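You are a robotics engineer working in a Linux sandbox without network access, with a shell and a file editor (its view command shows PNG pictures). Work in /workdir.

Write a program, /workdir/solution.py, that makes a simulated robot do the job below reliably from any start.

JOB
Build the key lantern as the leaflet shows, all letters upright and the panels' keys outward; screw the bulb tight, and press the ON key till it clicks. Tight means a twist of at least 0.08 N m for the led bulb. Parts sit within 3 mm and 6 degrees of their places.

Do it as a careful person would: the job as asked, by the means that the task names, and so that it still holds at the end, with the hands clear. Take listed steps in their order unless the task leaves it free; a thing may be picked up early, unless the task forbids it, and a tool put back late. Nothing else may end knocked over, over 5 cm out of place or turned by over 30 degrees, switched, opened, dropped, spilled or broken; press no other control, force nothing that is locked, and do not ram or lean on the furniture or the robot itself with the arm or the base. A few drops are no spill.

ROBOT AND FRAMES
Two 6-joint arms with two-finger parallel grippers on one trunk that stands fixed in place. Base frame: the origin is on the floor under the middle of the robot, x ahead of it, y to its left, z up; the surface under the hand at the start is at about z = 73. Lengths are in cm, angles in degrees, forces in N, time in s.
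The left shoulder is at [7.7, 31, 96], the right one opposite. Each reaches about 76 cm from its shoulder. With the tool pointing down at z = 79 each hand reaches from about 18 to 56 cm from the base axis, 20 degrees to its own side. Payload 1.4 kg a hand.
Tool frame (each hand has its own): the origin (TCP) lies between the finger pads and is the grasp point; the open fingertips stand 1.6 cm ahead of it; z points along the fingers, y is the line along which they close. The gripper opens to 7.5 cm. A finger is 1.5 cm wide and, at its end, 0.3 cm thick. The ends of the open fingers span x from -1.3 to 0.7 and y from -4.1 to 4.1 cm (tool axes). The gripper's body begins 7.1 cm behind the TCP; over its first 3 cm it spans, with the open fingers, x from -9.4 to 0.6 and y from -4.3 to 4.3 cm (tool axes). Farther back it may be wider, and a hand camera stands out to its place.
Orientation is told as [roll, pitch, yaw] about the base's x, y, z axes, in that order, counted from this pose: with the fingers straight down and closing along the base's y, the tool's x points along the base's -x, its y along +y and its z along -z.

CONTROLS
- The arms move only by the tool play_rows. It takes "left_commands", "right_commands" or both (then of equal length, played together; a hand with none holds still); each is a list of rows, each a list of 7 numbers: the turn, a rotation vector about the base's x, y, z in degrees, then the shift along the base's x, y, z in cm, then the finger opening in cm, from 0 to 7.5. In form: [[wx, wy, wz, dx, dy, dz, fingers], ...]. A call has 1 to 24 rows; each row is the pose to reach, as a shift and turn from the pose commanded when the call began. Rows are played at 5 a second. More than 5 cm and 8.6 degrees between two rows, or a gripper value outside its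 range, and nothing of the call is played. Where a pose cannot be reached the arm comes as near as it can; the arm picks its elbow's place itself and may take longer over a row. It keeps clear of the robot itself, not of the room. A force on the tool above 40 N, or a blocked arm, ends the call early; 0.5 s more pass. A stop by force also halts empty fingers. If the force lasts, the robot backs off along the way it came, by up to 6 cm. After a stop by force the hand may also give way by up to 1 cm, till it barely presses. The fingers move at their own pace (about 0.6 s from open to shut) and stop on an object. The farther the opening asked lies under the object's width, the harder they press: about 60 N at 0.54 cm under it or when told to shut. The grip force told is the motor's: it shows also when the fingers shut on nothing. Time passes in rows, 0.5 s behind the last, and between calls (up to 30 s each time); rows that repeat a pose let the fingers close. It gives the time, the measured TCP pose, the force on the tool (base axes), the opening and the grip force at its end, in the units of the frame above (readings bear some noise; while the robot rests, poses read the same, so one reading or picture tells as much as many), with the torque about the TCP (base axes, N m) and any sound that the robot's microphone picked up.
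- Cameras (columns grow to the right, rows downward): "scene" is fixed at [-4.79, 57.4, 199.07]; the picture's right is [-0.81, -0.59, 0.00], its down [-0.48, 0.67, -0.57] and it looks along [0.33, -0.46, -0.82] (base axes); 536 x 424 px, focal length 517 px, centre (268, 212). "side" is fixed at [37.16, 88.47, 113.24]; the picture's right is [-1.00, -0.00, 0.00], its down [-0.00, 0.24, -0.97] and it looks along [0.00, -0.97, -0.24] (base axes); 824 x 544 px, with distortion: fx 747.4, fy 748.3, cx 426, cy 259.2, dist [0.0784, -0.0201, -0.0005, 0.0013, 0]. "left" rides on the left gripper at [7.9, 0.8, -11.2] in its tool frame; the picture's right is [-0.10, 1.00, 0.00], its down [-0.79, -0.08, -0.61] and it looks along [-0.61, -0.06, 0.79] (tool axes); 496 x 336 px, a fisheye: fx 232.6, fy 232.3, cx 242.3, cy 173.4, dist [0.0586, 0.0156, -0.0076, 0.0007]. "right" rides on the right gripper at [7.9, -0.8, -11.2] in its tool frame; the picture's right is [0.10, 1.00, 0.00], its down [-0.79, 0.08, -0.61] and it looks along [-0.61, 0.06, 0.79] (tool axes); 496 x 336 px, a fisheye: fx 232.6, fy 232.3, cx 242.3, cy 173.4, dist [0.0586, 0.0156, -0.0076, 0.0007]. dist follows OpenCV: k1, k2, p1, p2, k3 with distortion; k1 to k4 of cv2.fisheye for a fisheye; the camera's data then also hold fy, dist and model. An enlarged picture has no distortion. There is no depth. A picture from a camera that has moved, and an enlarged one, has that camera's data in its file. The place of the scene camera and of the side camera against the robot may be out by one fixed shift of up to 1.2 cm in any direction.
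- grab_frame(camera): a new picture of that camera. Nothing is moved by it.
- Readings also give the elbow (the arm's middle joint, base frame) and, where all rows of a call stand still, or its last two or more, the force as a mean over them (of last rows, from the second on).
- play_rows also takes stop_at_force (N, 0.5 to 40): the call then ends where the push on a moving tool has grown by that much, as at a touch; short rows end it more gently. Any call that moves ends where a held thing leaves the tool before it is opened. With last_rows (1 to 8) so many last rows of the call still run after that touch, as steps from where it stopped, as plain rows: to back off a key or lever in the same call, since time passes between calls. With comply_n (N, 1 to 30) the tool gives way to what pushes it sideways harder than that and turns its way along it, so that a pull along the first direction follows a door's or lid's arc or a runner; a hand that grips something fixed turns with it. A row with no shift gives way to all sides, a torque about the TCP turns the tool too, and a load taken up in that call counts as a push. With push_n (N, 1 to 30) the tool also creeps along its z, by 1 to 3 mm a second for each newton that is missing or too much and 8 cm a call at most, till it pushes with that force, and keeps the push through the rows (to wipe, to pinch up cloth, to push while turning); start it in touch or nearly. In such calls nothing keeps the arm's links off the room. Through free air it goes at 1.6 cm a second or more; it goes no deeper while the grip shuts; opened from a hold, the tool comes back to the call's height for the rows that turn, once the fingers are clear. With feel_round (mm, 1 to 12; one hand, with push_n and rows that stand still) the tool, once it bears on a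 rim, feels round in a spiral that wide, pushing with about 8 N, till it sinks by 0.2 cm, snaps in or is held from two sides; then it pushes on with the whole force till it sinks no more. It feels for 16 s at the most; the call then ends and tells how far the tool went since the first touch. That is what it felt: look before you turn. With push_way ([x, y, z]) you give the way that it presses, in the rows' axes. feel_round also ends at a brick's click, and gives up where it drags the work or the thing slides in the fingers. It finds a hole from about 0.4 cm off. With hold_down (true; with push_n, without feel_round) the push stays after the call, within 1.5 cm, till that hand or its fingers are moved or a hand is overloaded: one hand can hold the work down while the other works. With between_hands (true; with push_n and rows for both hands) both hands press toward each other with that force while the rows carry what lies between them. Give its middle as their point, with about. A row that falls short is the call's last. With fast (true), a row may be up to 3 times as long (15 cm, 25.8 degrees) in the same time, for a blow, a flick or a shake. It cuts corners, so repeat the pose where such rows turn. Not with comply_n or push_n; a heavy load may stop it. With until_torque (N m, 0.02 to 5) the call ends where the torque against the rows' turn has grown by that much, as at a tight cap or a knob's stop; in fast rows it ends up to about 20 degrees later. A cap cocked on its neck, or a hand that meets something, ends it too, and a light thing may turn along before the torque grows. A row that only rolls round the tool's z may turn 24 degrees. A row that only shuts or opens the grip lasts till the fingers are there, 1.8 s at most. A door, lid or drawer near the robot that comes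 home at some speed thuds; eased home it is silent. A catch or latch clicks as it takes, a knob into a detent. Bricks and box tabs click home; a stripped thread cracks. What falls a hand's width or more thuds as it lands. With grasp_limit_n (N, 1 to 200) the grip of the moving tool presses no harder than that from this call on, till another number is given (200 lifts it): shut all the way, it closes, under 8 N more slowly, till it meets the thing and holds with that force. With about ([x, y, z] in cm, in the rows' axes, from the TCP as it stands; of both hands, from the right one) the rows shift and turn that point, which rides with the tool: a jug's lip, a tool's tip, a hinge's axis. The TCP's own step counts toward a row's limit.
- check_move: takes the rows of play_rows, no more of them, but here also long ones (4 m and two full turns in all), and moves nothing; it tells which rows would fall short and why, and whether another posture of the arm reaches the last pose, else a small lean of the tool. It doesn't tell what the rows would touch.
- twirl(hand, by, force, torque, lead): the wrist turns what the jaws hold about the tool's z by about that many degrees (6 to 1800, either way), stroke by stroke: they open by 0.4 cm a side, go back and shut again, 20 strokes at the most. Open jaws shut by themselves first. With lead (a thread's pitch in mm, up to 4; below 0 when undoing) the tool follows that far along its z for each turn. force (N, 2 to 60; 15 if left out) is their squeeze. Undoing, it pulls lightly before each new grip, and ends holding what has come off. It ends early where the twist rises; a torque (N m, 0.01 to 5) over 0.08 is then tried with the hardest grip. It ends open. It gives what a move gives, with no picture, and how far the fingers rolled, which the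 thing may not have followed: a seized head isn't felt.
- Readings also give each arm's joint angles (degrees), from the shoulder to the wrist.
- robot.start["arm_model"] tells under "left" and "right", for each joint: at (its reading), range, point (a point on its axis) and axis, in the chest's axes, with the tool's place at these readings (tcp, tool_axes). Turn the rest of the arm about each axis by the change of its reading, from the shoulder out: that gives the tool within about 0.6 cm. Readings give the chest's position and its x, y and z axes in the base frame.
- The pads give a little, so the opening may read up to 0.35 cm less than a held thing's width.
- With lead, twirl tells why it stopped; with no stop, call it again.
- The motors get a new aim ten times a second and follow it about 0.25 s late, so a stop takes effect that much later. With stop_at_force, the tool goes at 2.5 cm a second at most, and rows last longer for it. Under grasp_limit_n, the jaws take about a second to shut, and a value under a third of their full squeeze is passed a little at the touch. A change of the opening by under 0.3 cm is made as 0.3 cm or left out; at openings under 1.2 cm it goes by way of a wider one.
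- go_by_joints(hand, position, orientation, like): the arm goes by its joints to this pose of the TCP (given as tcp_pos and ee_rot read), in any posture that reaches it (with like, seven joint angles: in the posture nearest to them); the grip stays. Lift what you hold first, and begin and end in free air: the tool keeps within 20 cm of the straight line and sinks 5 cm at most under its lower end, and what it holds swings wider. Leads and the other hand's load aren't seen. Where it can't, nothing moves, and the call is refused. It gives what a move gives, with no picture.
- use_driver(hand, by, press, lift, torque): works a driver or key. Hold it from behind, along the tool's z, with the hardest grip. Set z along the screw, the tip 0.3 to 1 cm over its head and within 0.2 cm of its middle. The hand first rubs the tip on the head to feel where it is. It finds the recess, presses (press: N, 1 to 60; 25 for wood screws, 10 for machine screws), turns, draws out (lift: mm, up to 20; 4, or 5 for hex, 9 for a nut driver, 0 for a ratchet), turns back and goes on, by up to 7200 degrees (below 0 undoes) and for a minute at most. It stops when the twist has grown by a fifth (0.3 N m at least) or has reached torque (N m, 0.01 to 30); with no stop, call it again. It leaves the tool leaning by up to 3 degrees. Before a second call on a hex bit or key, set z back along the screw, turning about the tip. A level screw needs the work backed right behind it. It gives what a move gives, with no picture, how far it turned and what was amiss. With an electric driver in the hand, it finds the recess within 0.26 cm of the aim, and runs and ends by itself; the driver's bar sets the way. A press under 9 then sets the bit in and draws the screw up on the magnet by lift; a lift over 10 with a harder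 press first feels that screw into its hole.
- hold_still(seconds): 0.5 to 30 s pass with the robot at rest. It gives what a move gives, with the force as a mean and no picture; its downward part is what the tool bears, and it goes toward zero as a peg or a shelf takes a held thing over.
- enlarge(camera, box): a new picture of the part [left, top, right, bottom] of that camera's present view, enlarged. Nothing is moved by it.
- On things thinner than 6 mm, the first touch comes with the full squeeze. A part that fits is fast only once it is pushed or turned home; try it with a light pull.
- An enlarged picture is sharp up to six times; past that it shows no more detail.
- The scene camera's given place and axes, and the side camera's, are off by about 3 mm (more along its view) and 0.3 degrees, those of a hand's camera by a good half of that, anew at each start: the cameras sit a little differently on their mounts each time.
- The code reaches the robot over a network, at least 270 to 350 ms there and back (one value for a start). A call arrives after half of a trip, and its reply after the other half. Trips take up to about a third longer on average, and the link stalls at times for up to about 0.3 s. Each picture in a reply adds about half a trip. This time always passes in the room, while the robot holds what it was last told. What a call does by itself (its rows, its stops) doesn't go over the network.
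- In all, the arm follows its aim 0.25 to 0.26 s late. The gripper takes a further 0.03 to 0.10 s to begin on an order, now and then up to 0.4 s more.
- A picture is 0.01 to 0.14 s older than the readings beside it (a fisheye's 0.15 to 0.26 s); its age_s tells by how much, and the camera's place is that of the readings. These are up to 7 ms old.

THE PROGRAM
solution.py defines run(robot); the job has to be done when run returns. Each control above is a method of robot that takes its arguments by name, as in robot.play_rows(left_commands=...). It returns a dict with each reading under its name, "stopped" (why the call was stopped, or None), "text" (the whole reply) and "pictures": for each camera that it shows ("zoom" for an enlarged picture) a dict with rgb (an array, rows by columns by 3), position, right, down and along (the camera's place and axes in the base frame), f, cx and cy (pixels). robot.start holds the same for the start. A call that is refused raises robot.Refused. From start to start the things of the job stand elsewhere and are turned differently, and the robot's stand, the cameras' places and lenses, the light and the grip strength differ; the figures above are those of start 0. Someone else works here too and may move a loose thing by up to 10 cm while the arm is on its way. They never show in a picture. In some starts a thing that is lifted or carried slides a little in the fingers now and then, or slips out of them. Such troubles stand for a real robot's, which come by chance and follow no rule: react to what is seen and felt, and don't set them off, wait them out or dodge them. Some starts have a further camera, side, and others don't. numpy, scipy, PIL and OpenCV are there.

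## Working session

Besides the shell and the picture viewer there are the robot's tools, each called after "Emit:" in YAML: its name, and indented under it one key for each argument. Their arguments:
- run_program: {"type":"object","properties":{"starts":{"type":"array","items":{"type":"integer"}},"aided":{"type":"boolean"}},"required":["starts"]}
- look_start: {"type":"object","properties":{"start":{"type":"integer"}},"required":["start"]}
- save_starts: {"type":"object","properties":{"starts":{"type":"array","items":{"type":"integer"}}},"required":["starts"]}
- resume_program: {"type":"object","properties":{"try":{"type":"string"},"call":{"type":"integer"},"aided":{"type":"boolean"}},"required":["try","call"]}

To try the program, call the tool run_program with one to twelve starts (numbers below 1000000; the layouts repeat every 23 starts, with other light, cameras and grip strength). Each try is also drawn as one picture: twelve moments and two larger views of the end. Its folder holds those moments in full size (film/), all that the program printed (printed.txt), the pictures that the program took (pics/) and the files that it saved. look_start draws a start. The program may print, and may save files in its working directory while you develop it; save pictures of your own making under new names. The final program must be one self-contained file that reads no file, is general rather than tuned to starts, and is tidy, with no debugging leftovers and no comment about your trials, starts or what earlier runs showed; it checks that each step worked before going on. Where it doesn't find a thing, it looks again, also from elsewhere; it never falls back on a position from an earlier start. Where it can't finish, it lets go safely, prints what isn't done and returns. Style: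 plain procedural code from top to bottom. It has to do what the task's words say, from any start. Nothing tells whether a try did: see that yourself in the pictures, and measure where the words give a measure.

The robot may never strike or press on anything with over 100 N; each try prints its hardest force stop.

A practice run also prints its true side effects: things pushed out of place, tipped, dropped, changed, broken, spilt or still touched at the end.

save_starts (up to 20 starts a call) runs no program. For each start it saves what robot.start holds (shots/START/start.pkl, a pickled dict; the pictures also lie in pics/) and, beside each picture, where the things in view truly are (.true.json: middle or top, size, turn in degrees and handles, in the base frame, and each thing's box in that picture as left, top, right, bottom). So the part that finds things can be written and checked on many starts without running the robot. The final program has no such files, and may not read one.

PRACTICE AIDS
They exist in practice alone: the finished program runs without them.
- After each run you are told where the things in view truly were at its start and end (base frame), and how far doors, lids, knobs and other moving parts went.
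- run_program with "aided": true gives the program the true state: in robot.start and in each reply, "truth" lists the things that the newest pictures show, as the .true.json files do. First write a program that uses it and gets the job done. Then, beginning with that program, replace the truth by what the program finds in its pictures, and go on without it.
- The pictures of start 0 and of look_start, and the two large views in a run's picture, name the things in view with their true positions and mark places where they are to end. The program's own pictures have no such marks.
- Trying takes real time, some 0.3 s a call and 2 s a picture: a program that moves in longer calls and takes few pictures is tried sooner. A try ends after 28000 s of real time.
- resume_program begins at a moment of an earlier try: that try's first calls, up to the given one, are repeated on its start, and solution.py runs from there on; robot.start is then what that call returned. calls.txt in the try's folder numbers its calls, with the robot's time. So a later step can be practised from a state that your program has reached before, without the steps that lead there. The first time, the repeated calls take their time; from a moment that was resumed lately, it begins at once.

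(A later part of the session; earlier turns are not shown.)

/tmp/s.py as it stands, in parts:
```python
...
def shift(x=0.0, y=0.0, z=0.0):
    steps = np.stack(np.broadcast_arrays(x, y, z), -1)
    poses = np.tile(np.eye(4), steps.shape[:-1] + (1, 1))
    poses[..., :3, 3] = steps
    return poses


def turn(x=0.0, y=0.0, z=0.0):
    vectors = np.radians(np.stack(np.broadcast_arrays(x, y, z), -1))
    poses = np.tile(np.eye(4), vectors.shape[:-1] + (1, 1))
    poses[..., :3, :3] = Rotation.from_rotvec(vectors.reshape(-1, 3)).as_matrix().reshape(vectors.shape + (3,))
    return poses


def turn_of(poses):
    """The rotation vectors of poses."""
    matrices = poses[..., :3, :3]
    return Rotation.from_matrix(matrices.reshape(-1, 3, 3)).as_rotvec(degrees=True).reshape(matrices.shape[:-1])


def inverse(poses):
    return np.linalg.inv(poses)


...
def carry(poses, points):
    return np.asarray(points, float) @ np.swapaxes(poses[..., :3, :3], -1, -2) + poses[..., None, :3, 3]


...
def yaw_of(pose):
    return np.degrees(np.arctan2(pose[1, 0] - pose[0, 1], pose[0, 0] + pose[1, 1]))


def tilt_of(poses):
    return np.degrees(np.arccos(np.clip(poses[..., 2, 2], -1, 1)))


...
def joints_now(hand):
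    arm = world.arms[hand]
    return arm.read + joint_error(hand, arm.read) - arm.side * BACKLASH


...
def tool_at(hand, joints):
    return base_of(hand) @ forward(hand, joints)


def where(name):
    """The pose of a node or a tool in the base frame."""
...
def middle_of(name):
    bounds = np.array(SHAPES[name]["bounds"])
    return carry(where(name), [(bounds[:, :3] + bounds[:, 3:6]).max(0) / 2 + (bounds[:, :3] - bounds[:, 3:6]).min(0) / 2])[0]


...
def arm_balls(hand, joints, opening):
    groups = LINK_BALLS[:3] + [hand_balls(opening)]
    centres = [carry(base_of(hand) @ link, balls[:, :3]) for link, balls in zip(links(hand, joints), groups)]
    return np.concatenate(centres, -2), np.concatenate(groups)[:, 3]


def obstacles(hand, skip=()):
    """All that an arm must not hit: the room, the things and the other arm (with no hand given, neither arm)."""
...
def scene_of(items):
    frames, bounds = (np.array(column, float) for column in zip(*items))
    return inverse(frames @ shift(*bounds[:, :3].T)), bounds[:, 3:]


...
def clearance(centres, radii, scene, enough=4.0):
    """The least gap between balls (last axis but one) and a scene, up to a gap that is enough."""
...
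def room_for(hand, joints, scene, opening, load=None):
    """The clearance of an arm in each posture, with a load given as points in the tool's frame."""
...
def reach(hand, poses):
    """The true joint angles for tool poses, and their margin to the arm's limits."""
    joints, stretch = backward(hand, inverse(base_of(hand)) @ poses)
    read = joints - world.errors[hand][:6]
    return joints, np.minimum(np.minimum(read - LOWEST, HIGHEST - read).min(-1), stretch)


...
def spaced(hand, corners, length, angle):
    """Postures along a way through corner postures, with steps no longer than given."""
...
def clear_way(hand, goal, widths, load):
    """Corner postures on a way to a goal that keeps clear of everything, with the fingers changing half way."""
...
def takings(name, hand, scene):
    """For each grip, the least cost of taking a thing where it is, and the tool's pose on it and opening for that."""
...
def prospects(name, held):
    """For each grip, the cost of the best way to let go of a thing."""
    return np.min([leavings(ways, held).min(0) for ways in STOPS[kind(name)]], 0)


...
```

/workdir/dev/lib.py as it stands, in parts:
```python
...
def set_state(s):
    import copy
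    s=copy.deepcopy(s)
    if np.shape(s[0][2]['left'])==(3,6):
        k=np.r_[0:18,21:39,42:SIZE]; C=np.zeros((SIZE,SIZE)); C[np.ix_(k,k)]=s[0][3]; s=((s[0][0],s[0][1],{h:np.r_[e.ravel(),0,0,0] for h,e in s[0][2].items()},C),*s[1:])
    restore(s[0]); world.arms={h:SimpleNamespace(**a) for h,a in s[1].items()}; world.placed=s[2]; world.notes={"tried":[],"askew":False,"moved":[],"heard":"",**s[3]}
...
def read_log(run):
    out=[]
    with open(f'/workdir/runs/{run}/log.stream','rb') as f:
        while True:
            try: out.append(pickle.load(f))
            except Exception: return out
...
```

```bash
cd /workdir; for s in 412 413 414 415 416 417 418 419 420 421 422 428; do echo == $s; grep -E "TROUBLE|INJECT|rescue|crowded" runs/044_start$s/log.txt | cut -c1-170; done; tail -32 runs/044_start412/log.txt | cut -c1-200
```

```text
== 412
207 c362 t=708 INJECT panel 1 [28.   35.   38.7   9.12 97.42]
208 c364 t=712 TROUBLE panel 1 INJECTED drop
219 c385 t=757 rescue panel 1 ('left', 0, 6, 0, 7, np.float64(7.5), array([ 0.96, -2.07,  4.59]))
227 c395 t=775 TROUBLE panel 1 the hands cannot meet at the panel 1
231 c399 t=787 TROUBLE panel 1 the hands cannot meet at the panel 1
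235 c401 t=792 TROUBLE panel 1 the hands cannot meet at the panel 1
239 c403 t=796 TROUBLE panel 1 the hands cannot meet at the panel 1
243 c405 t=800 TROUBLE panel 1 the hands cannot meet at the panel 1
247 c407 t=805 TROUBLE panel 1 the hands cannot meet at the panel 1
251 c409 t=809 TROUBLE panel 1 the hands cannot meet at the panel 1
255 c411 t=814 TROUBLE panel 1 the hands cannot meet at the panel 1
== 413
 52 c91 t=204 TROUBLE keycap the keycap is not as it was
185 c333 t=695 INJECT post 2 [  6.    19.    52.78 -20.58  88.4 ]
186 c335 t=699 TROUBLE post 2 INJECTED drop
195 c355 t=744 rescue post 2 ('right', 0, 16, 5, 3, np.float64(3.45), array([-0.8,  0. ,  1.2]))
198 c359 t=749 TROUBLE post 2 the post 2 is not as it was
203 c370 t=781 rescue post 2 ('right', 0, 20, 4, 15, np.float64(3.2), array([-0.93,  0.  ,  2.65]))
281 c492 t=1021 crowded  [0.   4.   3.22]
285 c495 t=1031 crowded  [0.04 3.35 4.  ]
== 414
 54 c100 t=208 TROUBLE keycap the right hand does not get to the keycap
 58 c105 t=219 crowded  [0.07 2.68 1.59]
333 c545 t=1066 INJECT panel 3 [18.   21.   40.32 -3.71 95.68]
334 c547 t=1070 TROUBLE panel 3 INJECTED drop
343 c568 t=1129 rescue panel 3 ('left', 0, 14, 5, 25, np.float64(7.5), array([ 0.96, -2.21,  4.59]))
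351 c579 t=1150 TROUBLE panel 3 the hands cannot meet at the panel 3
355 c582 t=1161 TROUBLE panel 3 the hands cannot meet at the panel 3
400 c647 t=1306 crowded  [0.   3.54 4.  ]
415 c664 t=1338 crowded  [0.09 4.   3.36]
419 c667 t=1349 crowded  [0.02 3.48 4.  ]
== 415
241 c436 t=852 INJECT post 4 [ 10.    27.    53.13 -19.13  98.87]
242 c438 t=856 TROUBLE post 4 INJECTED drop
252 c457 t=893 rescue post 4 ('right', 0, 10, 0, 1, np.float64(3.2), array([0. , 0.8, 1.2]))
262 c468 t=910 crowded  [0.05 0.59 4.  ]
323 c564 t=1106 crowded  [0.05 4.   3.45]
327 c567 t=1116 crowded  [0.1  3.79 4.  ]
346 c599 t=1175 TROUBLE panel 3 the left arm was stopped: stopped in row 5 (left hand): the held thing left the tool; the commanded pose is now the measured one
362 c629 t=1233 TROUBLE panel 3 the left arm was stopped: stopped in row 5 (left hand): the held thing left the tool; the commanded pose is now the measured one
373 c652 t=1287 rescue panel 3 ('left', 0, 52, 14, 69, np.float64(7.5), array([-1.9 ,  0.  , -0.85]))
381 c667 t=1323 crowded  [0.03 4.   2.28]
384 c670 t=1331 crowded  [0.07 2.03 4.  ]
== 416
 44 c89 t=192 crowded  [0.  4.  0.8]
 54 c100 t=210 crowded  [0.   0.94 2.53]
276 c481 t=910 INJECT panel 2 [ 24.    39.    35.67  10.78 102.86]
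277 c483 t=914 TROUBLE panel 2 INJECTED drop
292 c512 t=974 rescue panel 2 ('left', 0, 51, 21, 54, np.float64(7.5), array([-5.44,  0.  ,  1.7 ]))
298 c524 t=995 TROUBLE panel 2 the fingers missed the panel 2
303 c533 t=1018 rescue panel 2 ('left', 0, 108, 50, 62, np.float64(7.5), array([-2.85,  0.  , 11.82]))
308 c545 t=1041 TROUBLE panel 2 the fingers missed the panel 2
313 c553 t=1064 rescue panel 2 ('left', 0, 120, 53, 67, np.float64(7.5), array([ 0.95,  0.  , 11.89]))
320 c562 t=1079 crowded  [0.01 1.98 4.  ]
344 c609 t=1191 crowded  [0.   4.   3.96]
362 c630 t=1233 crowded  [0.   4.   3.32]
366 c633 t=1243 crowded  [0.   3.03 4.  ]
== 417
115 c181 t=374 crowded  [0.   2.64 3.4 ]
346 c565 t=1120 INJECT frame [  6.    29.    42.87 -27.75  83.48]
347 c567 t=1124 TROUBLE frame INJECTED drop
== 418
 46 c87 t=191 crowded  [0.06 4.   0.92]
 55 c99 t=209 crowded  [0.07 0.83 2.5 ]
242 c416 t=821 crowded  [0.   4.   3.19]
246 c419 t=832 crowded  [0.07 3.24 4.  ]
361 c579 t=1134 INJECT roof [ 13.    26.    42.59 -14.96  89.76]
362 c581 t=1138 TROUBLE roof INJECTED drop
== 419
298 c507 t=1023 INJECT panel 4 [ 14.    20.    32.66  -3.05 100.33]
299 c509 t=1027 TROUBLE panel 4 INJECTED drop
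367 c623 t=1255 TROUBLE panel 4 cannot find the panel 4
429 c730 t=1480 TROUBLE panel 4 cannot find the panel 4
568 c981 t=2020 TROUBLE panel 4 cannot find the panel 4
== 420
143 c270 t=553 INJECT post 1 [  9.    16.    50.76 -13.    86.52]
144 c272 t=557 TROUBLE post 1 INJECTED drop
168 c316 t=642 rescue post 1 ('right', 0, 13, 0, 1, np.float64(3.2), array([-0.8 ,  0.  ,  2.65]))
344 c582 t=1133 crowded  [0.09 3.   4.  ]
== 421
 41 c86 t=185 crowded  [0.   4.   0.27]
 51 c98 t=206 crowded  [0.   0.96 2.5 ]
 96 c165 t=334 TROUBLE keycap the ON key has not clicked
156 c287 t=571 INJECT tube [ 3.   14.   46.14 14.4  87.38]
157 c289 t=577 TROUBLE tube INJECTED drop
== 422
 38 c64 t=148 TROUBLE plinth the plinth is not as it was
 47 c81 t=180 TROUBLE plinth the right arm was stopped: stopped in row 11 (right hand): the held thing left the tool; the commanded pose is now the measured one
105 c159 t=315 crowded  [0.09 1.21 1.65]
106 c162 t=322 TROUBLE bulb the left arm was stopped: stopped in row 8 (left hand): the held thing left the tool; the commanded pose is now the measured one
318 c524 t=1039 TROUBLE panel 2 the left arm was stopped: stopped in row 4 (left hand): the held thing left the tool; the commanded pose is now the measured one
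327 c543 t=1083 rescue panel 2 ('right', 0, 39, 18, 66, np.float64(7.5), array([5.4 , 0.  , 4.55]))
332 c557 t=1112 TROUBLE panel 2 the right arm was stopped: stopped in row 7 (right hand): the held thing left the tool; the commanded pose is now the measured one
339 c574 t=1159 rescue panel 2 ('right', 0, 41, 21, 70, np.float64(7.5), array([5.44, 0.  , 2.65]))
340 c575 t=1165 crowded  [0.02 4.   1.9 ]
== 428
 50 c95 t=200 crowded  [0.1  4.   0.24]
 56 c103 t=217 TROUBLE keycap the right arm cannot reach
 57 c103 t=217 crowded  [0.04 0.57 3.3 ]
 60 c108 t=231 TROUBLE keycap no way to bring the keycap to its place
 65 c114 t=249 crowded  [0.27 3.51 0.26]
 67 c119 t=272 TROUBLE keycap the post board has been moved
 68 c119 t=272 crowded  [0.19 0.62 4.  ]
 73 c126 t=293 crowded  [0.1  3.12 1.08]
 76 c130 t=304 TROUBLE keycap the keycap is not as it was
 81 c137 t=322 crowded  [0.06 2.5  1.22]
 91 c151 t=352 crowded  [0.11 1.65 2.32]
 94 c154 t=370 TROUBLE keycap the frame has been moved
109 c181 t=431 crowded  [0.06 3.14 1.16]
115 c185 t=446 TROUBLE keycap the keycap is not as it was
125 c201 t=498 TROUBLE keycap the roof has been moved
192 c301 t=693 crowded  [0.09 2.07 1.84]
224 c395 t=775 refit panel 1 [ 0.73  1.   69.72 66.13 63.74]
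225 c395 t=775 onward panel 1 inf
226 c395 t=775 meeting panel 1 [   inf    inf  -0.36  30.85 -13.65 100.89]
227 c395 t=775 TROUBLE panel 1 the hands cannot meet at the panel 1
228 c399 t=787 identify plinth [  0.81 172.17   0.  ]
229 c399 t=787 onward panel 1 inf
230 c399 t=787 meeting panel 1 [   inf    inf  -2.84  39.38   7.93 103.18]
231 c399 t=787 TROUBLE panel 1 the hands cannot meet at the panel 1
232 c401 t=792 identify plinth [  0.79 171.72   0.  ]
233 c401 t=792 onward panel 1 inf
234 c401 t=792 meeting panel 1 [  inf   inf  1.03 30.35 -1.06 97.34]
235 c401 t=792 TROUBLE panel 1 the hands cannot meet at the panel 1
236 c403 t=796 identify plinth [  0.83 191.95   0.  ]
237 c403 t=796 onward panel 1 inf
238 c403 t=796 meeting panel 1 [  inf 11.98  2.42 34.95  7.81 99.01]
239 c403 t=796 TROUBLE panel 1 the hands cannot meet at the panel 1
240 c405 t=800 identify plinth [  0.82 174.75   0.  ]
241 c405 t=800 onward panel 1 inf
242 c405 t=800 meeting panel 1 [  inf   inf -2.08 42.02 -4.23 98.27]
243 c405 t=800 TROUBLE panel 1 the hands cannot meet at the panel 1
244 c407 t=805 identify plinth [  0.82 187.79   0.  ]
245 c407 t=805 onward panel 1 inf
246 c407 t=805 meeting panel 1 [  inf   inf -2.18 40.26 10.92 97.03]
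247 c407 t=805 TROUBLE panel 1 the hands cannot meet at the panel 1
248 c409 t=809 identify plinth [  0.84 192.62   0.  ]
249 c409 t=809 onward panel 1 inf
250 c409 t=809 meeting panel 1 [  inf   inf -3.29 32.25 15.69 93.26]
251 c409 t=809 TROUBLE panel 1 the hands cannot meet at the panel 1
252 c411 t=814 identify plinth [  0.82 184.29   0.  ]
253 c411 t=814 onward panel 1 inf
254 c411 t=814 meeting panel 1 [   inf    inf  -1.43  46.21   5.72 105.87]
255 c411 t=814 TROUBLE panel 1 the hands cannot meet at the panel 1
```

```bash
cd /workdir; sed -n 46,135p runs/044_start428/log.txt | cut -c1-150; cat dev/mv.py | head -30; cat dev/t.py
```

```text
 45 c84 t=179 round frame [ 0.73  0.76 29.51]
 46 c85 t=179 refit plinth [ 0.7   1.   33.25 -8.34 27.77]
 47 c95 t=200 identify plinth [ 0.74 54.99  0.  ]
 48 c95 t=200 DONE plinth 
 49 c95 t=200 plan keycap ('right', 353, 146, 28)
 50 c95 t=200 crowded  [0.1  4.   0.24]
 51 c98 t=212 round post board [  0.75   0.8  124.27]
 52 c99 t=212 refit keycap [0.74 4.   3.99 4.68 4.64]
 53 c99 t=212 letters keycap [  0.01 179.73]
 54 c103 t=217 refit keycap [ 0.75 12.    1.59  4.42  4.81]
 55 c103 t=217 letters keycap [0.   0.06]
 56 c103 t=217 TROUBLE keycap the right arm cannot reach
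 57 c103 t=217 crowded  [0.04 0.57 3.3 ]
 58 c106 t=227 identify plinth [ 0.79 53.6   0.  ]
 59 c108 t=231 identify keycap [0.85 8.33 1.  ]
 60 c108 t=231 TROUBLE keycap no way to bring the keycap to its place
 61 c110 t=237 identify plinth [ 0.8  59.13  0.  ]
 62 c112 t=242 identify keycap [0.82 4.77 1.  ]
 63 c114 t=249 identify keycap [0.8  8.67 1.  ]
 64 c114 t=249 plan keycap ('right', 275, 72, 14)
 65 c114 t=249 crowded  [0.27 3.51 0.26]
 66 c119 t=272 round post board [  0.41   0.16 -43.42]
 67 c119 t=272 TROUBLE keycap the post board has been moved
 68 c119 t=272 crowded  [0.19 0.62 4.  ]
 69 c122 t=283 identify post board [  0.8  152.76   0.  ]
 70 c124 t=287 identify plinth [ 0.75 56.52  0.  ]
 71 c126 t=293 identify keycap [0.78 6.64 1.  ]
 72 c126 t=293 plan keycap ('right', 207, 108, 25)
 73 c126 t=293 crowded  [0.1  3.12 1.08]
 74 c130 t=304 refit keycap [ 0.63 12.    1.95 -1.1   2.86]
 75 c130 t=304 letters keycap [  0.24 179.39]
 76 c130 t=304 TROUBLE keycap the keycap is not as it was
 77 c133 t=313 identify post board [  0.73 127.67   0.  ]
 78 c135 t=318 identify plinth [ 0.77 55.19  0.  ]
 79 c137 t=322 identify keycap [0.79 6.83 1.  ]
 80 c137 t=322 plan keycap ('right', 264, 62, 12)
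 81 c137 t=322 crowded  [0.06 2.5  1.22]
 82 c140 t=338 round post board [ 0.48  0.74 63.99]
 83 c141 t=338 refit keycap [0.72 4.   4.91 4.95 4.72]
 84 c141 t=338 letters keycap [  0.02 179.82]
 85 c145 t=344 refit keycap [0.71 1.   5.56 4.69 4.4 ]
 86 c145 t=344 letters keycap [0.02 0.26]
 87 c149 t=350 closed keycap [ 1.3  -0.04  0.19  0.09 -0.16  0.02  0.07]
 88 c151 t=352 refit keycap [ 0.56  1.    0.94  0.18 -0.17]
 89 c151 t=352 onward keycap inf
 90 c151 t=352 stopover keycap [ 36.68 -26.55  74.89 207.81]
 91 c151 t=352 crowded  [0.11 1.65 2.32]
 92 c154 t=370 round post board [ 0.55  0.73 56.36]
 93 c154 t=370 round frame [  0.67   0.1  -27.69]
 94 c154 t=370 TROUBLE keycap the frame has been moved
 95 c156 t=373 identify frame [ 0.71 29.72  0.  ]
 96 c158 t=377 identify frame [ 0.78 43.08  0.  ]
 97 c162 t=390 identify plinth [ 0.72 48.67  0.  ]
 98 c164 t=395 identify plinth [ 0.87 61.39  0.  ]
 99 c164 t=395 onward keycap inf
100 c164 t=395 stopover keycap [ 36.97 -22.47  74.85 202.45]
101 c167 t=406 round post board [ 0.49  0.77 63.58]
102 c167 t=406 round frame [ 0.48  0.78 18.31]
103 c168 t=406 refit keycap [0.56 1.   0.91 0.31 0.28]
104 c177 t=420 identify keycap [0.77 6.53 1.  ]
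105 c179 t=426 identify keycap [0.86 7.02 1.  ]
106 c181 t=431 identify keycap [0.76 5.84 1.  ]
107 c181 t=431 left keycap [  0.3  -12.69  -0.89 -93.45 -46.1   37.8 ]
108 c181 t=431 plan keycap ('right', 75, 41, 53)
109 c181 t=431 crowded  [0.06 3.14 1.16]
110 c184 t=446 round post board [ 0.66  0.67 54.09]
111 c184 t=446 round frame [ 0.88  0.76 38.37]
112 c184 t=446 round roof [ 0.75  0.44 -0.8 ]
113 c185 t=446 refit keycap [ 0.65 12.    0.64  2.44  4.08]
114 c185 t=446 letters keycap [  4.08 179.91]
115 c185 t=446 TROUBLE keycap the keycap is not as it was
116 c188 t=455 identify frame [ 0.78 42.81  0.  ]
117 c190 t=459 identify plinth [ 0.75 57.14  0.  ]
118 c192 t=462 identify keycap [0.82 7.49 1.  ]
119 c194 t=471 identify keycap [0.79 5.95 1.  ]
120 c196 t=476 identify keycap [0.72 5.5  1.  ]
121 c196 t=476 plan keycap ('left', 131, 30, 35)
122 c201 t=498 round post board [ 0.76  0.7  49.81]
123 c201 t=498 round frame [ 0.95  0.74 36.72]
124 c201 t=498 round roof [  0.89   0.3  -12.65]
125 c201 t=498 TROUBLE keycap the roof has been moved
126 c205 t=512 identify roof [ 0.65 19.59  0.  ]
127 c207 t=516 identify roof [ 0.89 39.77  0.  ]
128 c209 t=521 identify plinth [ 0.76 55.26  0.  ]
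129 c211 t=525 identify keycap [0.81 6.97 1.  ]
130 c213 t=532 identify keycap [ 0.15 -4.17  0.  ]
131 c215 t=532 identify keycap [0.76 4.96 1.  ]
132 c217 t=541 identify keycap [0.71 6.05 1.  ]
133 c217 t=541 plan keycap ('right', 150, 46, 22)
134 c220 t=551 round frame [ 1.    0.81 48.87]
from lib import *
import glob
# mv.py PREFIX : true moves of plinth and boards between log entries
for r in sorted(glob.glob('/workdir/runs/%s*'%sys.argv[1])):
    r=os.path.basename(r); last={}; out=[]
    for i,e in enumerate(read_log(r)):
        for t in e[5] or []:
            n=t['name']
            if any(w in n for w in sys.argv[2:] or ('plinth','board')):
                p=np.r_[t['centre'][:2],t['yaw']/8]
                if n in last and norm((p-last[n]+22.5)%45-22.5)>.6: out.append('%s@%d[%s] %s'%(n[-11:],i,e[0],(((p-last[n]+22.5)%45-22.5)*(1,1,8)).round(1)))
                last[n]=p
    print(r,*out,sep='\n   ')
import sys,re
# t.py RUN from to hand : compact call texts
run,a,b=sys.argv[1],int(sys.argv[2]),int(sys.argv[3]); h=sys.argv[4] if len(sys.argv)>4 else None
for l in open(f'/workdir/runs/{run}/texts.txt'):
    n=int(l.split()[0])
    if a<=n<=b:
        parts=l.strip().split(' | ')
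        if 'enlarge' in parts[0] or 'grab_frame' in parts[0]: print(n,'pic'); continue
        o={'left':'right_','right':'left_'}.get(h,'zzz')
        print(' '.join(p.replace(f'{h}_','') for p in parts if not p.startswith(o)).replace('play_rows ','').replace(', ',' ').replace('gripper_width','w').replace('grip_force','gf').replace('tcp_pos','p').replace('ee_rot','r')[:260])
```

```bash
cd /workdir/dev; python3 mv.py 044_start428 board frame roof keycap plinth; python3 t.py 044_start428 113 121 right; cat w.py; RAW=1 python3 w.py 044_start 4 0.9 428:51,52,59,63,66,69,74,82
```

```text
044_start428
   tern plinth@44[refit plinth] [-0.7  0.5  0. ]
   tern plinth@45[round frame] [-11.7  -0.7 -18. ]
   tern plinth@47[identify plinth] [ 1.1 -0.1  2. ]
   top frame@58[identify plinth] [-4.4 -2.2  6. ]
   antern roof@58[identify plinth] [-2.7 -2.3  5. ]
   post board@58[identify plinth] [-4.2 -1.2  6. ]
   red keycap@87[closed keycap] [ 0.4  0.  -6. ]
   red keycap@92[round post board] [  22.    -4.7 -177. ]
   red keycap@95[identify frame] [ -9.4   0.4 -22. ]
   red keycap@96[identify frame] [10.5 -1.5 23. ]
   red keycap@97[identify plinth] [ -16.9  -21.  -145. ]
   red keycap@101[round post board] [ 16.4 -18.3 100. ]
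   red keycap@104[identify keycap] [-1.4 -0.9 -1. ]
   red keycap@130[identify keycap] [  7.4  -1.5 -38. ]
   red keycap@143[round post board] [  -8.4    3.4 -154. ]
   red keycap@146[identify keycap] [ 0.1 -0.6 -1. ]
   red keycap@161[refit keycap] [  2.   11.1 -40. ]
   top frame@417[refit frame] [  6.4 -16.8 123. ]
   antern roof@434[refit roof] [ 5.7 -1.4 80. ]
   antern roof@435[refit roof] [ 0.8  0.  -1. ]
113 {} [15] t: 248.6 p: [55.39 -20.67 93.36] r: [-18.1 12.7 127.0] force: [-4.0 -0.9 -0.2] mean force: [-3.21 -0.91 -0.83] torque: [-0.01 -0.02 0.0] w: 7.5 gf: 0.2 right joints allow a turn about the tool's z of: [240.0 0.0]
114 pic
115 {} [24] t: 263.3 p: [49.69 -22.97 94.26] r: [-15.1 -42.6 32.9] force: [-2.6 0.1 -0.8] torque: [-0.01 -0.03 -0.03] w: 7.5 gf: 0.0 right joints allow a turn about the tool's z of: [130.0 -100.0]
116 {} [1] t: 264.5 p: [49.7 -22.8 93.92] r: [-7.0 -43.4 21.6] force: [-2.9 -0.8 -0.4] torque: [-0.01 -0.01 0.01] w: 7.5 gf: 0.1 right joints allow a turn about the tool's z of: [130.0 -110.0]
117 {} [24] t: 270.4 p: [60.07 -20.45 76.97] r: [5.6 10.7 -81.6] force: [1.0 0.2 0.3] torque: [0.02 0.05 0.0] w: 3.14 gf: 0.1 right joints allow a turn about the tool's z of: [30.0 0.0]
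118 {} [2] t: 271.7 p: [60.41 -20.48 77.09] r: [6.2 10.5 -81.5] force: [1.6 -0.5 0.2] mean force: [1.64 0.08 0.2] torque: [0.01 0.01 -0.01] w: 3.14 gf: 0.1 right joints allow a turn about the tool's z of: [30.0 0.0]
119 pic
120 {} [10] t: 279.8 p: [54.86 -28.0 93.8] r: [30.4 4.7 -75.7] force: [-0.4 -0.2 0.0] torque: [0.01 -0.05 -0.04] w: 3.14 gf: 0.0 right joints allow a turn about the tool's z of: [40.0 -190.0]
121 {} [12] t: 283.0 p: [40.12 -37.93 97.63] r: [25.4 17.1 -53.7] force: [0.3 0.4 0.7] mean force: [0.22 0.12 0.83] torque: [-0.02 0.02 -0.03] w: 7.46 gf: 0.0 right joints allow a turn about the tool's z of: [90.0 -150.0]
from lib import *
# usage: w.py RUNPREFIX COLS SCALE start:idx ...
ims=[];lab=[];C={}
for a in sys.argv[4:]:
    s,ii=a.split(':'); r=f'{sys.argv[1]}_start{s}'; L=C.setdefault(r,None) or read_log(r); C[r]=L
    for i in ii.split(','):
        n,v,st=L[int(i)][:3]
        if v is None: continue
        set_state(st); k=float(sys.argv[3])
        ims.append(overlay(remake(v),k=k) if not os.environ.get('RAW') else cv2.resize(v['rgb'],None,fx=k,fy=k,interpolation=cv2.INTER_AREA)); lab.append(f'{s}:{i} {n}')
sheet(ims,int(sys.argv[2]),labels=lab)Traceback (most recent call last):
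  File "/workdir/dev/w.py", line 5, in <module>
    s,ii=a.split(':'); r=f'{sys.argv[1]}_start{s}'; L=C.setdefault(r,None) or read_log(r); C[r]=L
                                                                              ~~~~~~~~^^^
  File "/workdir/dev/lib.py", line 55, in read_log
    with open(f'/workdir/runs/{run}/log.stream','rb') as f:
         ~~~~^^^^^^^^^^^^^^^^^^^^^^^^^^^^^^^^^^^^^^^^
FileNotFoundError: [Errno 2] No such file or directory: '/workdir/runs/044_start_start428/log.stream'
```

View /workdir/m.png

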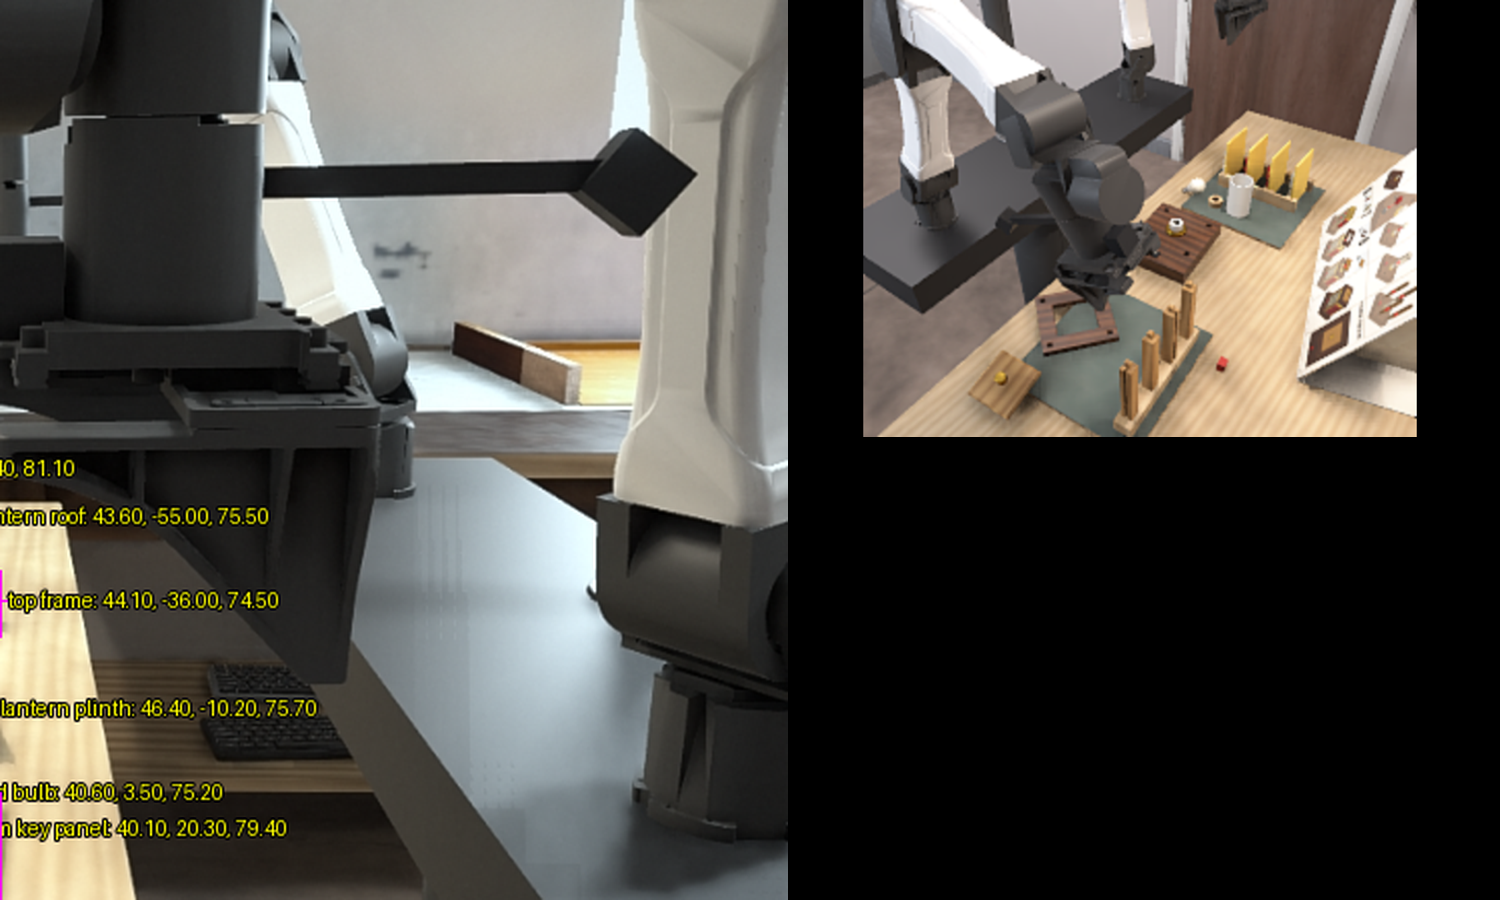

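```bash
cd /workdir/dev; python3 t.py 044_start428 95 107 right | cut -c1-200; cat > z.py <<'EOF'
from lib import *
import lib
L=read_log('044_start428')
for i in (49,51,54,56,57):
    set_state(L[i][2]); j=joints_now('right'); c,r=arm_balls('right',j,world.arms['right'].width)
    print(i,L[i][0],'joints',j,'tool',where('right')[:3,3],'keycap',middle_of('keycap'),tilt_of(where('keycap')),'board',where('post board')[:3,3])
    for n in ('post 1','post 2','post board','leaflet'):
        sc=scene_of([(where(n),b) for b in SHAPES[n]['bounds']]); g=clearance(c[:,None],r[:,None],sc); k=g.argmin()
        print('    ',n,round(g[k],2),k,carry(inverse(where('right')),c[k:k+1])[0],r[k])
EOF
python3 z.py; RAW=1 python3 w.py 044 3 0.9 428:51,52,54,59
```

```text
95 pic
96 {} [14] t: 207.8 p: [43.87 -22.14 99.44] r: [22.2 -32.5 -37.6] force: [-1.1 -0.7 -0.6] torque: [0.01 0.05 0.02] w: 7.5 gf: 0.0 right joints allow a turn about the tool's z of: [80.0 -160.0]
97 {} [14] t: 211.5 p: [58.88 -20.79 77.29] r: [-16.4 -21.6 -13.2] force: [2.5 0.1 -0.2] mean force: [-0.92 -0.41 0.13] torque: [-0.04 0.01 0.02] w: 3.19 gf: 0.0 right joints allow a turn about the to
98 pic
99 pic
100 {} [3] t: 214.5 p: [58.75 -20.66 76.25] r: [-17.7 -21.2 -14.0] force: [-0.2 -0.3 0.1] torque: [0.03 0.04 0.01] w: 3.19 gf: 0.1 right joints allow a turn about the tool's z of: [80.0 -10.0]
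101 {} [2] t: 215.7 p: [59.69 -20.57 76.8] r: [-16.4 -24.0 -14.7] force: [0.4 0.2 -0.5] torque: [0.01 0.08 -0.01] w: 3.18 gf: 0.1 right joints allow a turn about the tool's z of: [80.0 -10.0]
102 {} [2] t: 217.1 p: [59.02 -20.63 76.35] r: [-17.4 -22.2 -13.8] force: [-4.8 -3.4 0.2] torque: [-0.04 -0.06 -0.02] w: 3.19 gf: 0.0 right joints allow a turn about the tool's z of: [90.0 -10.0]
103 pic
104 {} [14] t: 223.3 p: [47.8 -21.06 95.41] r: [5.4 -42.5 -11.0] force: [-1.2 -0.2 -1.5] torque: [-0.01 -0.04 -0.02] w: 3.19 gf: 0.0 right joints allow a turn about the tool's z of: [100.0 -140.0]
105 {} [15] t: 227.1 p: [37.25 -3.74 92.29] r: [3.2 -6.3 31.0] force: [-0.6 -1.2 -0.2] mean force: [-1.47 -1.36 0.01] torque: [-0.02 -0.02 -0.02] w: 7.5 gf: 0.1 right joints allow a turn about the too
106 pic
107 {} [9] t: 231.1 p: [51.91 -21.13 93.64] r: [-13.8 -9.4 62.2] force: [-0.2 0.6 -0.8] mean force: [-0.28 -0.35 -1.03] torque: [0.0 0.04 -0.01] w: 7.5 gf: 0.1 right joints allow a turn about the tool
49 plan keycap joints [16.84 11.35 96.18 66.18 69.71 59.3 ] tool [ 32.9  -12.1   98.62] keycap [ 59.4  -20.75  73.83] 93.41155988844766 board [ 44.97 -29.37  73.89]
     post 1 4.0 0 [  9.94 -25.45 -14.83] 5.0
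     post 2 4.0 0 [  9.94 -25.45 -14.83] 5.0
     post board 4.0 0 [  9.94 -25.45 -14.83] 5.0
     leaflet 4.0 0 [  9.94 -25.45 -14.83] 5.0
51 round post board joints [ 14.76  75.06  32.88  56.93 113.93  29.96] tool [ 58.99 -20.98  77.49] keycap [ 59.4  -20.75  73.83] 93.41155988844766 board [ 44.97 -29.37  73.89]
     post 1 0.23 24 [-0.7 -3.1 -6.6] 1.35
     post 2 2.83 57 [-0.7  -2.94 -5.  ] 1.35
     post board 2.8 38 [ 0.48 -1.77  1.42] 0.18
     leaflet 4.0 0 [ 25.5  -24.63 -31.06] 5.0
54 refit keycap joints [ 15.14  78.19  27.85  58.61 115.15  31.05] tool [ 59.48 -20.75  77.05] keycap [ 60.26 -21.15  73.7 ] 93.33578949604686 board [ 44.98 -29.37  73.89]
     post 1 0.57 24 [-0.7 -3.1 -6.6] 1.35
     post 2 3.29 57 [-0.7  -2.95 -5.  ] 1.35
     post board 2.72 38 [ 0.48 -1.78  1.42] 0.18
     leaflet 4.0 0 [ 25.01 -25.62 -31.05] 5.0
56 TROUBLE keycap joints [ 15.14  78.19  27.85  58.61 115.15  31.05] tool [ 59.48 -20.75  77.05] keycap [ 60.26 -21.15  73.7 ] 93.33578949604686 board [ 44.98 -29.37  73.89]
     post 1 0.57 24 [-0.7 -3.1 -6.6] 1.35
     post 2 3.29 57 [-0.7  -2.95 -5.  ] 1.35
     post board 2.72 38 [ 0.48 -1.78  1.42] 0.18
     leaflet 4.0 0 [ 25.01 -25.62 -31.05] 5.0
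57 crowded None joints [ 15.14  78.19  27.85  58.61 115.15  31.05] tool [ 59.48 -20.75  77.05] keycap [ 60.26 -21.15  73.7 ] 93.33578949604686 board [ 44.98 -29.37  73.89]
     post 1 0.57 24 [-0.7 -3.1 -6.6] 1.35
     post 2 3.29 57 [-0.7  -2.95 -5.  ] 1.35
     post board 2.72 38 [ 0.48 -1.78  1.42] 0.18
     leaflet 4.0 0 [ 25.01 -25.62 -31.05] 5.0
```

View /workdir/m.png

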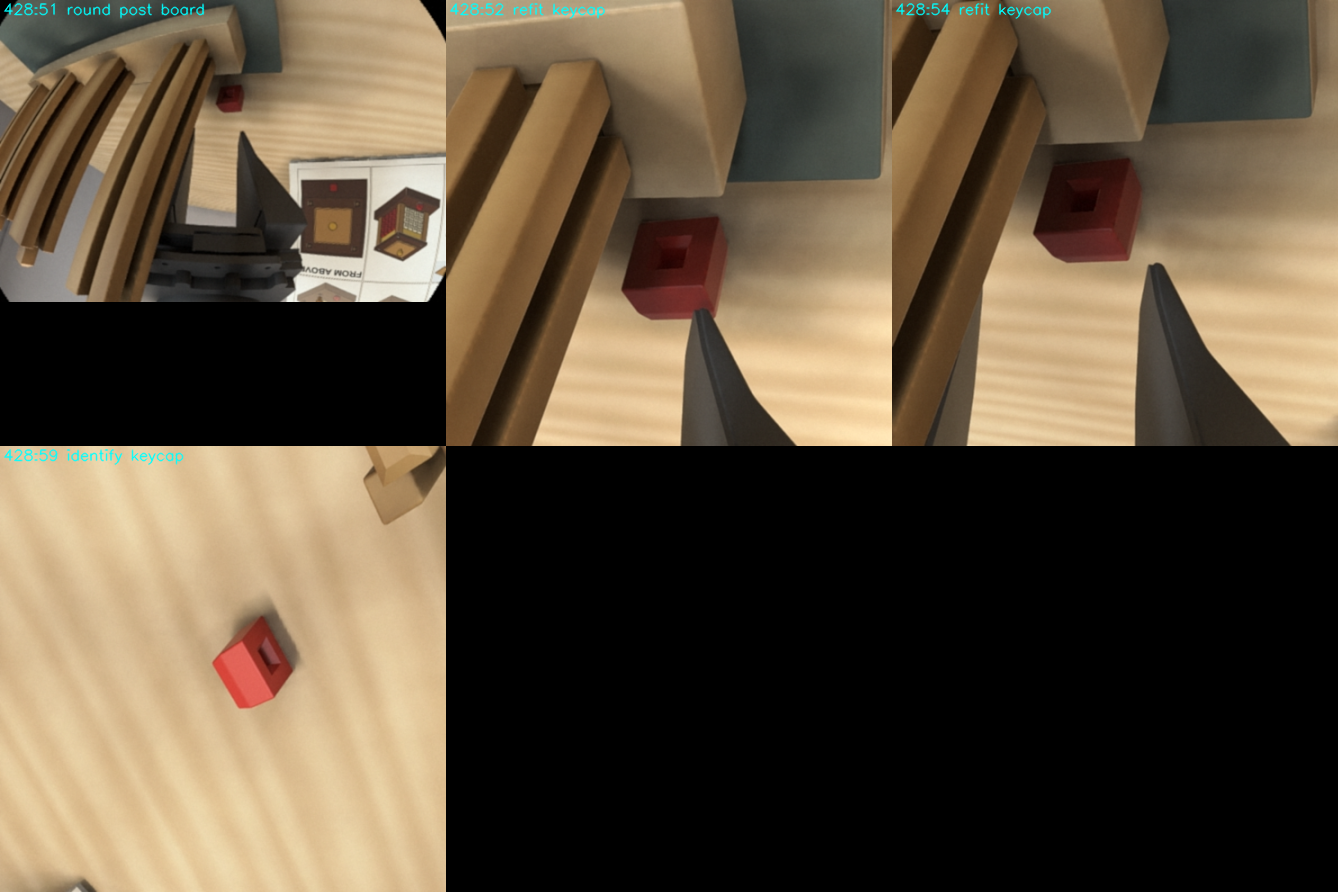

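```bash
cd /workdir/dev; cat > z.py <<'EOF'
from lib import *
import lib
L=read_log('044_start428'); set_state(L[58][2]); goal=joints_now('right')
lib.report=lambda *a,**k:None
for k in range(4):
    set_state(L[56][2]); way=clear_way('right',goal,(3.19,7.5),None); sc=obstacles('right')
    p=spaced('right',way,1.5,5); print(np.array([tool_at('right',w)[:3,3] for w in way]).round().tolist()); print('  ',room_for('right',p,sc,3.19).round(1)[:24])
EOF
python3 z.py; sed -n 104,105p ../runs/044_start428/calls.txt | cut -c1-1500
```

```text
[[59.0, -21.0, 77.0], [60.0, -22.0, 83.0], [58.0, -21.0, 91.0], [34.0, -19.0, 100.0], [37.0, -3.0, 96.0], [37.0, -3.0, 92.0]]
   [0.7 0.8 0.9 1.6 1.8 1.9 2.1 2.4 2.7 3.  3.3 3.7 3.6 3.4 3.3 3.6 4.  4.  4.  4.  4.  4.  4.  4. ]
[[59.0, -21.0, 77.0], [60.0, -23.0, 80.0], [60.0, -26.0, 91.0], [35.0, -5.0, 107.0], [37.0, -3.0, 93.0], [37.0, -3.0, 92.0]]
   [0.7 1.  0.8 1.2 1.7 1.8 2.  2.3 2.5 2.8 3.2 3.2 3.3 3.4 3.5 3.5 3.6 3.7 3.8 3.8 3.9 4.  4.  4. ]
[[59.0, -21.0, 77.0], [60.0, -23.0, 82.0], [55.0, -22.0, 95.0], [29.0, -21.0, 98.0], [41.0, -6.0, 95.0], [37.0, -3.0, 92.0]]
   [0.8 1.  1.2 1.3 1.7 1.9 2.1 2.4 2.6 2.9 3.2 3.6 3.9 4.  4.  4.  4.  4.  4.  4.  4.  4.  4.  4. ]
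[[59.0, -21.0, 77.0], [54.0, -10.0, 86.0], [40.0, -17.0, 93.0], [35.0, -3.0, 102.0], [37.0, -3.0, 92.0]]
   [0.7 0.8 1.2 1.7 1.8 2.  2.1 2.3 2.6 2.8 3.1 3.4 3.7 4.  4.  4.  4.  4.  4.  4.  4.  4.  4.  4. ]
104 223.3 s play_rows
105 227.1 s play_rows
```

```bash
cd /workdir/dev; cat > z.py <<'EOF'
from lib import *
import lib
L=read_log('044_start428'); set_state(L[48][2]); n='keycap'
sc=obstacles(None,[n]); held=GRIPS[n].poses; pr=prospects(n,held)
tall=scene_of([(where(m),b) for m in POSTS for b in SHAPES[m]['bounds']])
c,tools,op=takings(n,'right',sc)
for i in np.argsort(c)[:25]:
    t=where(n)@tools[i]; j,m=reach('right',t); j2,m2=reach('right',shift(z=2.5)@t)
    print('%.0f prospect %.0f tilt %.0f yaw %.0f margin %.1f %.1f room %.2f %.2f lean %.0f'%(c[i],pr[i],tilt_of(t@DOWN),yaw_of(t@DOWN),m,m2,room_for('right',j,tall,op[i]),room_for('right',j2,tall,op[i]),norm(turn_of(inverse(held[i])@tools[i]))))
EOF
python3 z.py; grep -h "plan keycap" ../runs/04[0-4]_start*/log.txt | awk '{print $7,$8}' | tr -d ',' | sort -n -k2 | tail -30 | tr '\n' ';'
```

```text
146 prospect 97 tilt 28 yaw -18 margin 5.1 4.0 room 0.26 0.24 lean 30
inf prospect 102 tilt 55 yaw 116 margin -93.9 -92.1 room -1.45 -0.94 lean 35
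inf prospect 102 tilt 55 yaw 116 margin -94.2 -92.4 room -1.41 -0.82 lean 35
inf prospect 104 tilt 48 yaw 117 margin -87.1 -85.8 room -2.14 -1.33 lean 35
inf prospect 104 tilt 48 yaw 117 margin -87.4 -86.1 room -2.09 -1.24 lean 35
inf prospect 100 tilt 42 yaw 119 margin -80.9 -80.2 room -2.41 -1.94 lean 35
inf prospect 100 tilt 42 yaw 119 margin -81.2 -80.5 room -2.37 -1.90 lean 35
inf prospect 98 tilt 36 yaw 120 margin -75.6 -75.3 room -2.23 -1.71 lean 35
inf prospect 98 tilt 36 yaw 120 margin -75.8 -75.5 room -2.21 -1.66 lean 35
inf prospect 92 tilt 84 yaw 109 margin -124.7 -120.2 room 1.68 2.34 lean 35
inf prospect 92 tilt 84 yaw 109 margin -125.1 -120.6 room 1.81 2.48 lean 35
inf prospect 95 tilt 77 yaw 111 margin -117.0 -113.2 room 0.55 1.26 lean 35
inf prospect 95 tilt 77 yaw 111 margin -117.4 -113.6 room 0.67 1.40 lean 35
inf prospect 97 tilt 69 yaw 112 margin -109.1 -106.0 room -0.69 0.36 lean 35
inf prospect 97 tilt 69 yaw 112 margin -109.5 -106.4 room -0.58 0.49 lean 35
inf prospect 100 tilt 62 yaw 114 margin -101.3 -98.8 room -1.72 -0.08 lean 35
inf prospect 100 tilt 62 yaw 114 margin -101.6 -99.2 room -1.61 0.04 lean 35
inf prospect 97 tilt 114 yaw 97 margin -144.6 -137.4 room 4.00 4.00 lean 35
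inf prospect 97 tilt 114 yaw 97 margin -145.3 -138.0 room 4.00 4.00 lean 35
inf prospect 95 tilt 107 yaw 101 margin -141.7 -135.1 room 4.00 4.00 lean 35
inf prospect 95 tilt 107 yaw 101 margin -142.3 -135.6 room 4.00 4.00 lean 35
inf prospect 92 tilt 99 yaw 104 margin -137.4 -131.4 room 3.78 4.00 lean 35
inf prospect 92 tilt 99 yaw 104 margin -137.9 -131.9 room 3.92 4.00 lean 35
inf prospect 90 tilt 92 yaw 106 margin -131.6 -126.4 room 2.80 3.31 lean 35
inf prospect 90 tilt 92 yaw 106 margin -132.1 -126.9 room 2.93 3.43 lean 35
247 47;138 48;135 50;71 52;71 55;72 60;264 62;158 64;78 66;158 68;145 70;150 72;171 72;174 72;265 72;275 72;77 72;173 74;162 76;93 78;180 85;297 91;109 94;112 101;290 101;119 108;207 108;136 125;353 146;158 147;
```

```bash
cd /workdir/dev; cat > z.py <<'EOF'
from lib import *
import lib
L=read_log('044_start428'); n='keycap'
for idx in (48,59,63):
    set_state(L[idx][2]); sc=obstacles(None,[n]); m=middle_of(n); print(m,where(n)[:3,:3].round(2).tolist())
    tall=scene_of([(where(q),b) for q in POSTS+['leaflet'] for b in SHAPES[q]['bounds']])
    R=turn(*Rotation.random(400000,random).as_rotvec(True).T); R=R[R[:,2,2]<-.3]
    t=shift(*m)@R@shift(z=-1.1); j,mg=reach('right',t); j2,m2=reach('right',shift(z=2.5)@t); ok=np.minimum(mg,m2)>4; t,j,j2,mg=t[ok],j[ok],j2[ok],np.minimum(mg,m2)[ok]
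    r=np.minimum(room_for('right',j,tall,3.2),room_for('right',j2,tall,3.2)); ra=room_for('right',j,sc,3.2)
    ok=(r>.7)&(ra>0); print(len(t),ok.sum())
    for i in np.flatnonzero(ok)[np.argsort(np.abs(t[ok,2,1]))][::max(ok.sum()//14,1)]:
        y=t[i,:3,1]; print('  tilt %.0f closing yaw %.0f roll %.0f margin %.0f room %.1f %.2f'%(tilt_of(t[i]@DOWN),np.degrees(np.arctan2(y[1],y[0])),np.degrees(np.arcsin(y[2])),mg[i],r[i],ra[i]),t[i,:3,2])
EOF
python3 z.py
```

```text
[ 59.4  -20.75  73.83] [[-0.06, -0.11, 0.99], [-0.01, 0.99, 0.11], [-1.0, -0.01, -0.06]]
31781 0
[ 59.5  -21.23  73.09] [[-0.06, -0.11, 0.99], [-0.02, 0.99, 0.11], [-1.0, -0.01, -0.06]]
31710 0
[ 59.84 -21.12  72.57] [[0.12, -0.12, 0.98], [0.16, 0.98, 0.1], [-0.98, 0.14, 0.14]]
30935 0
```

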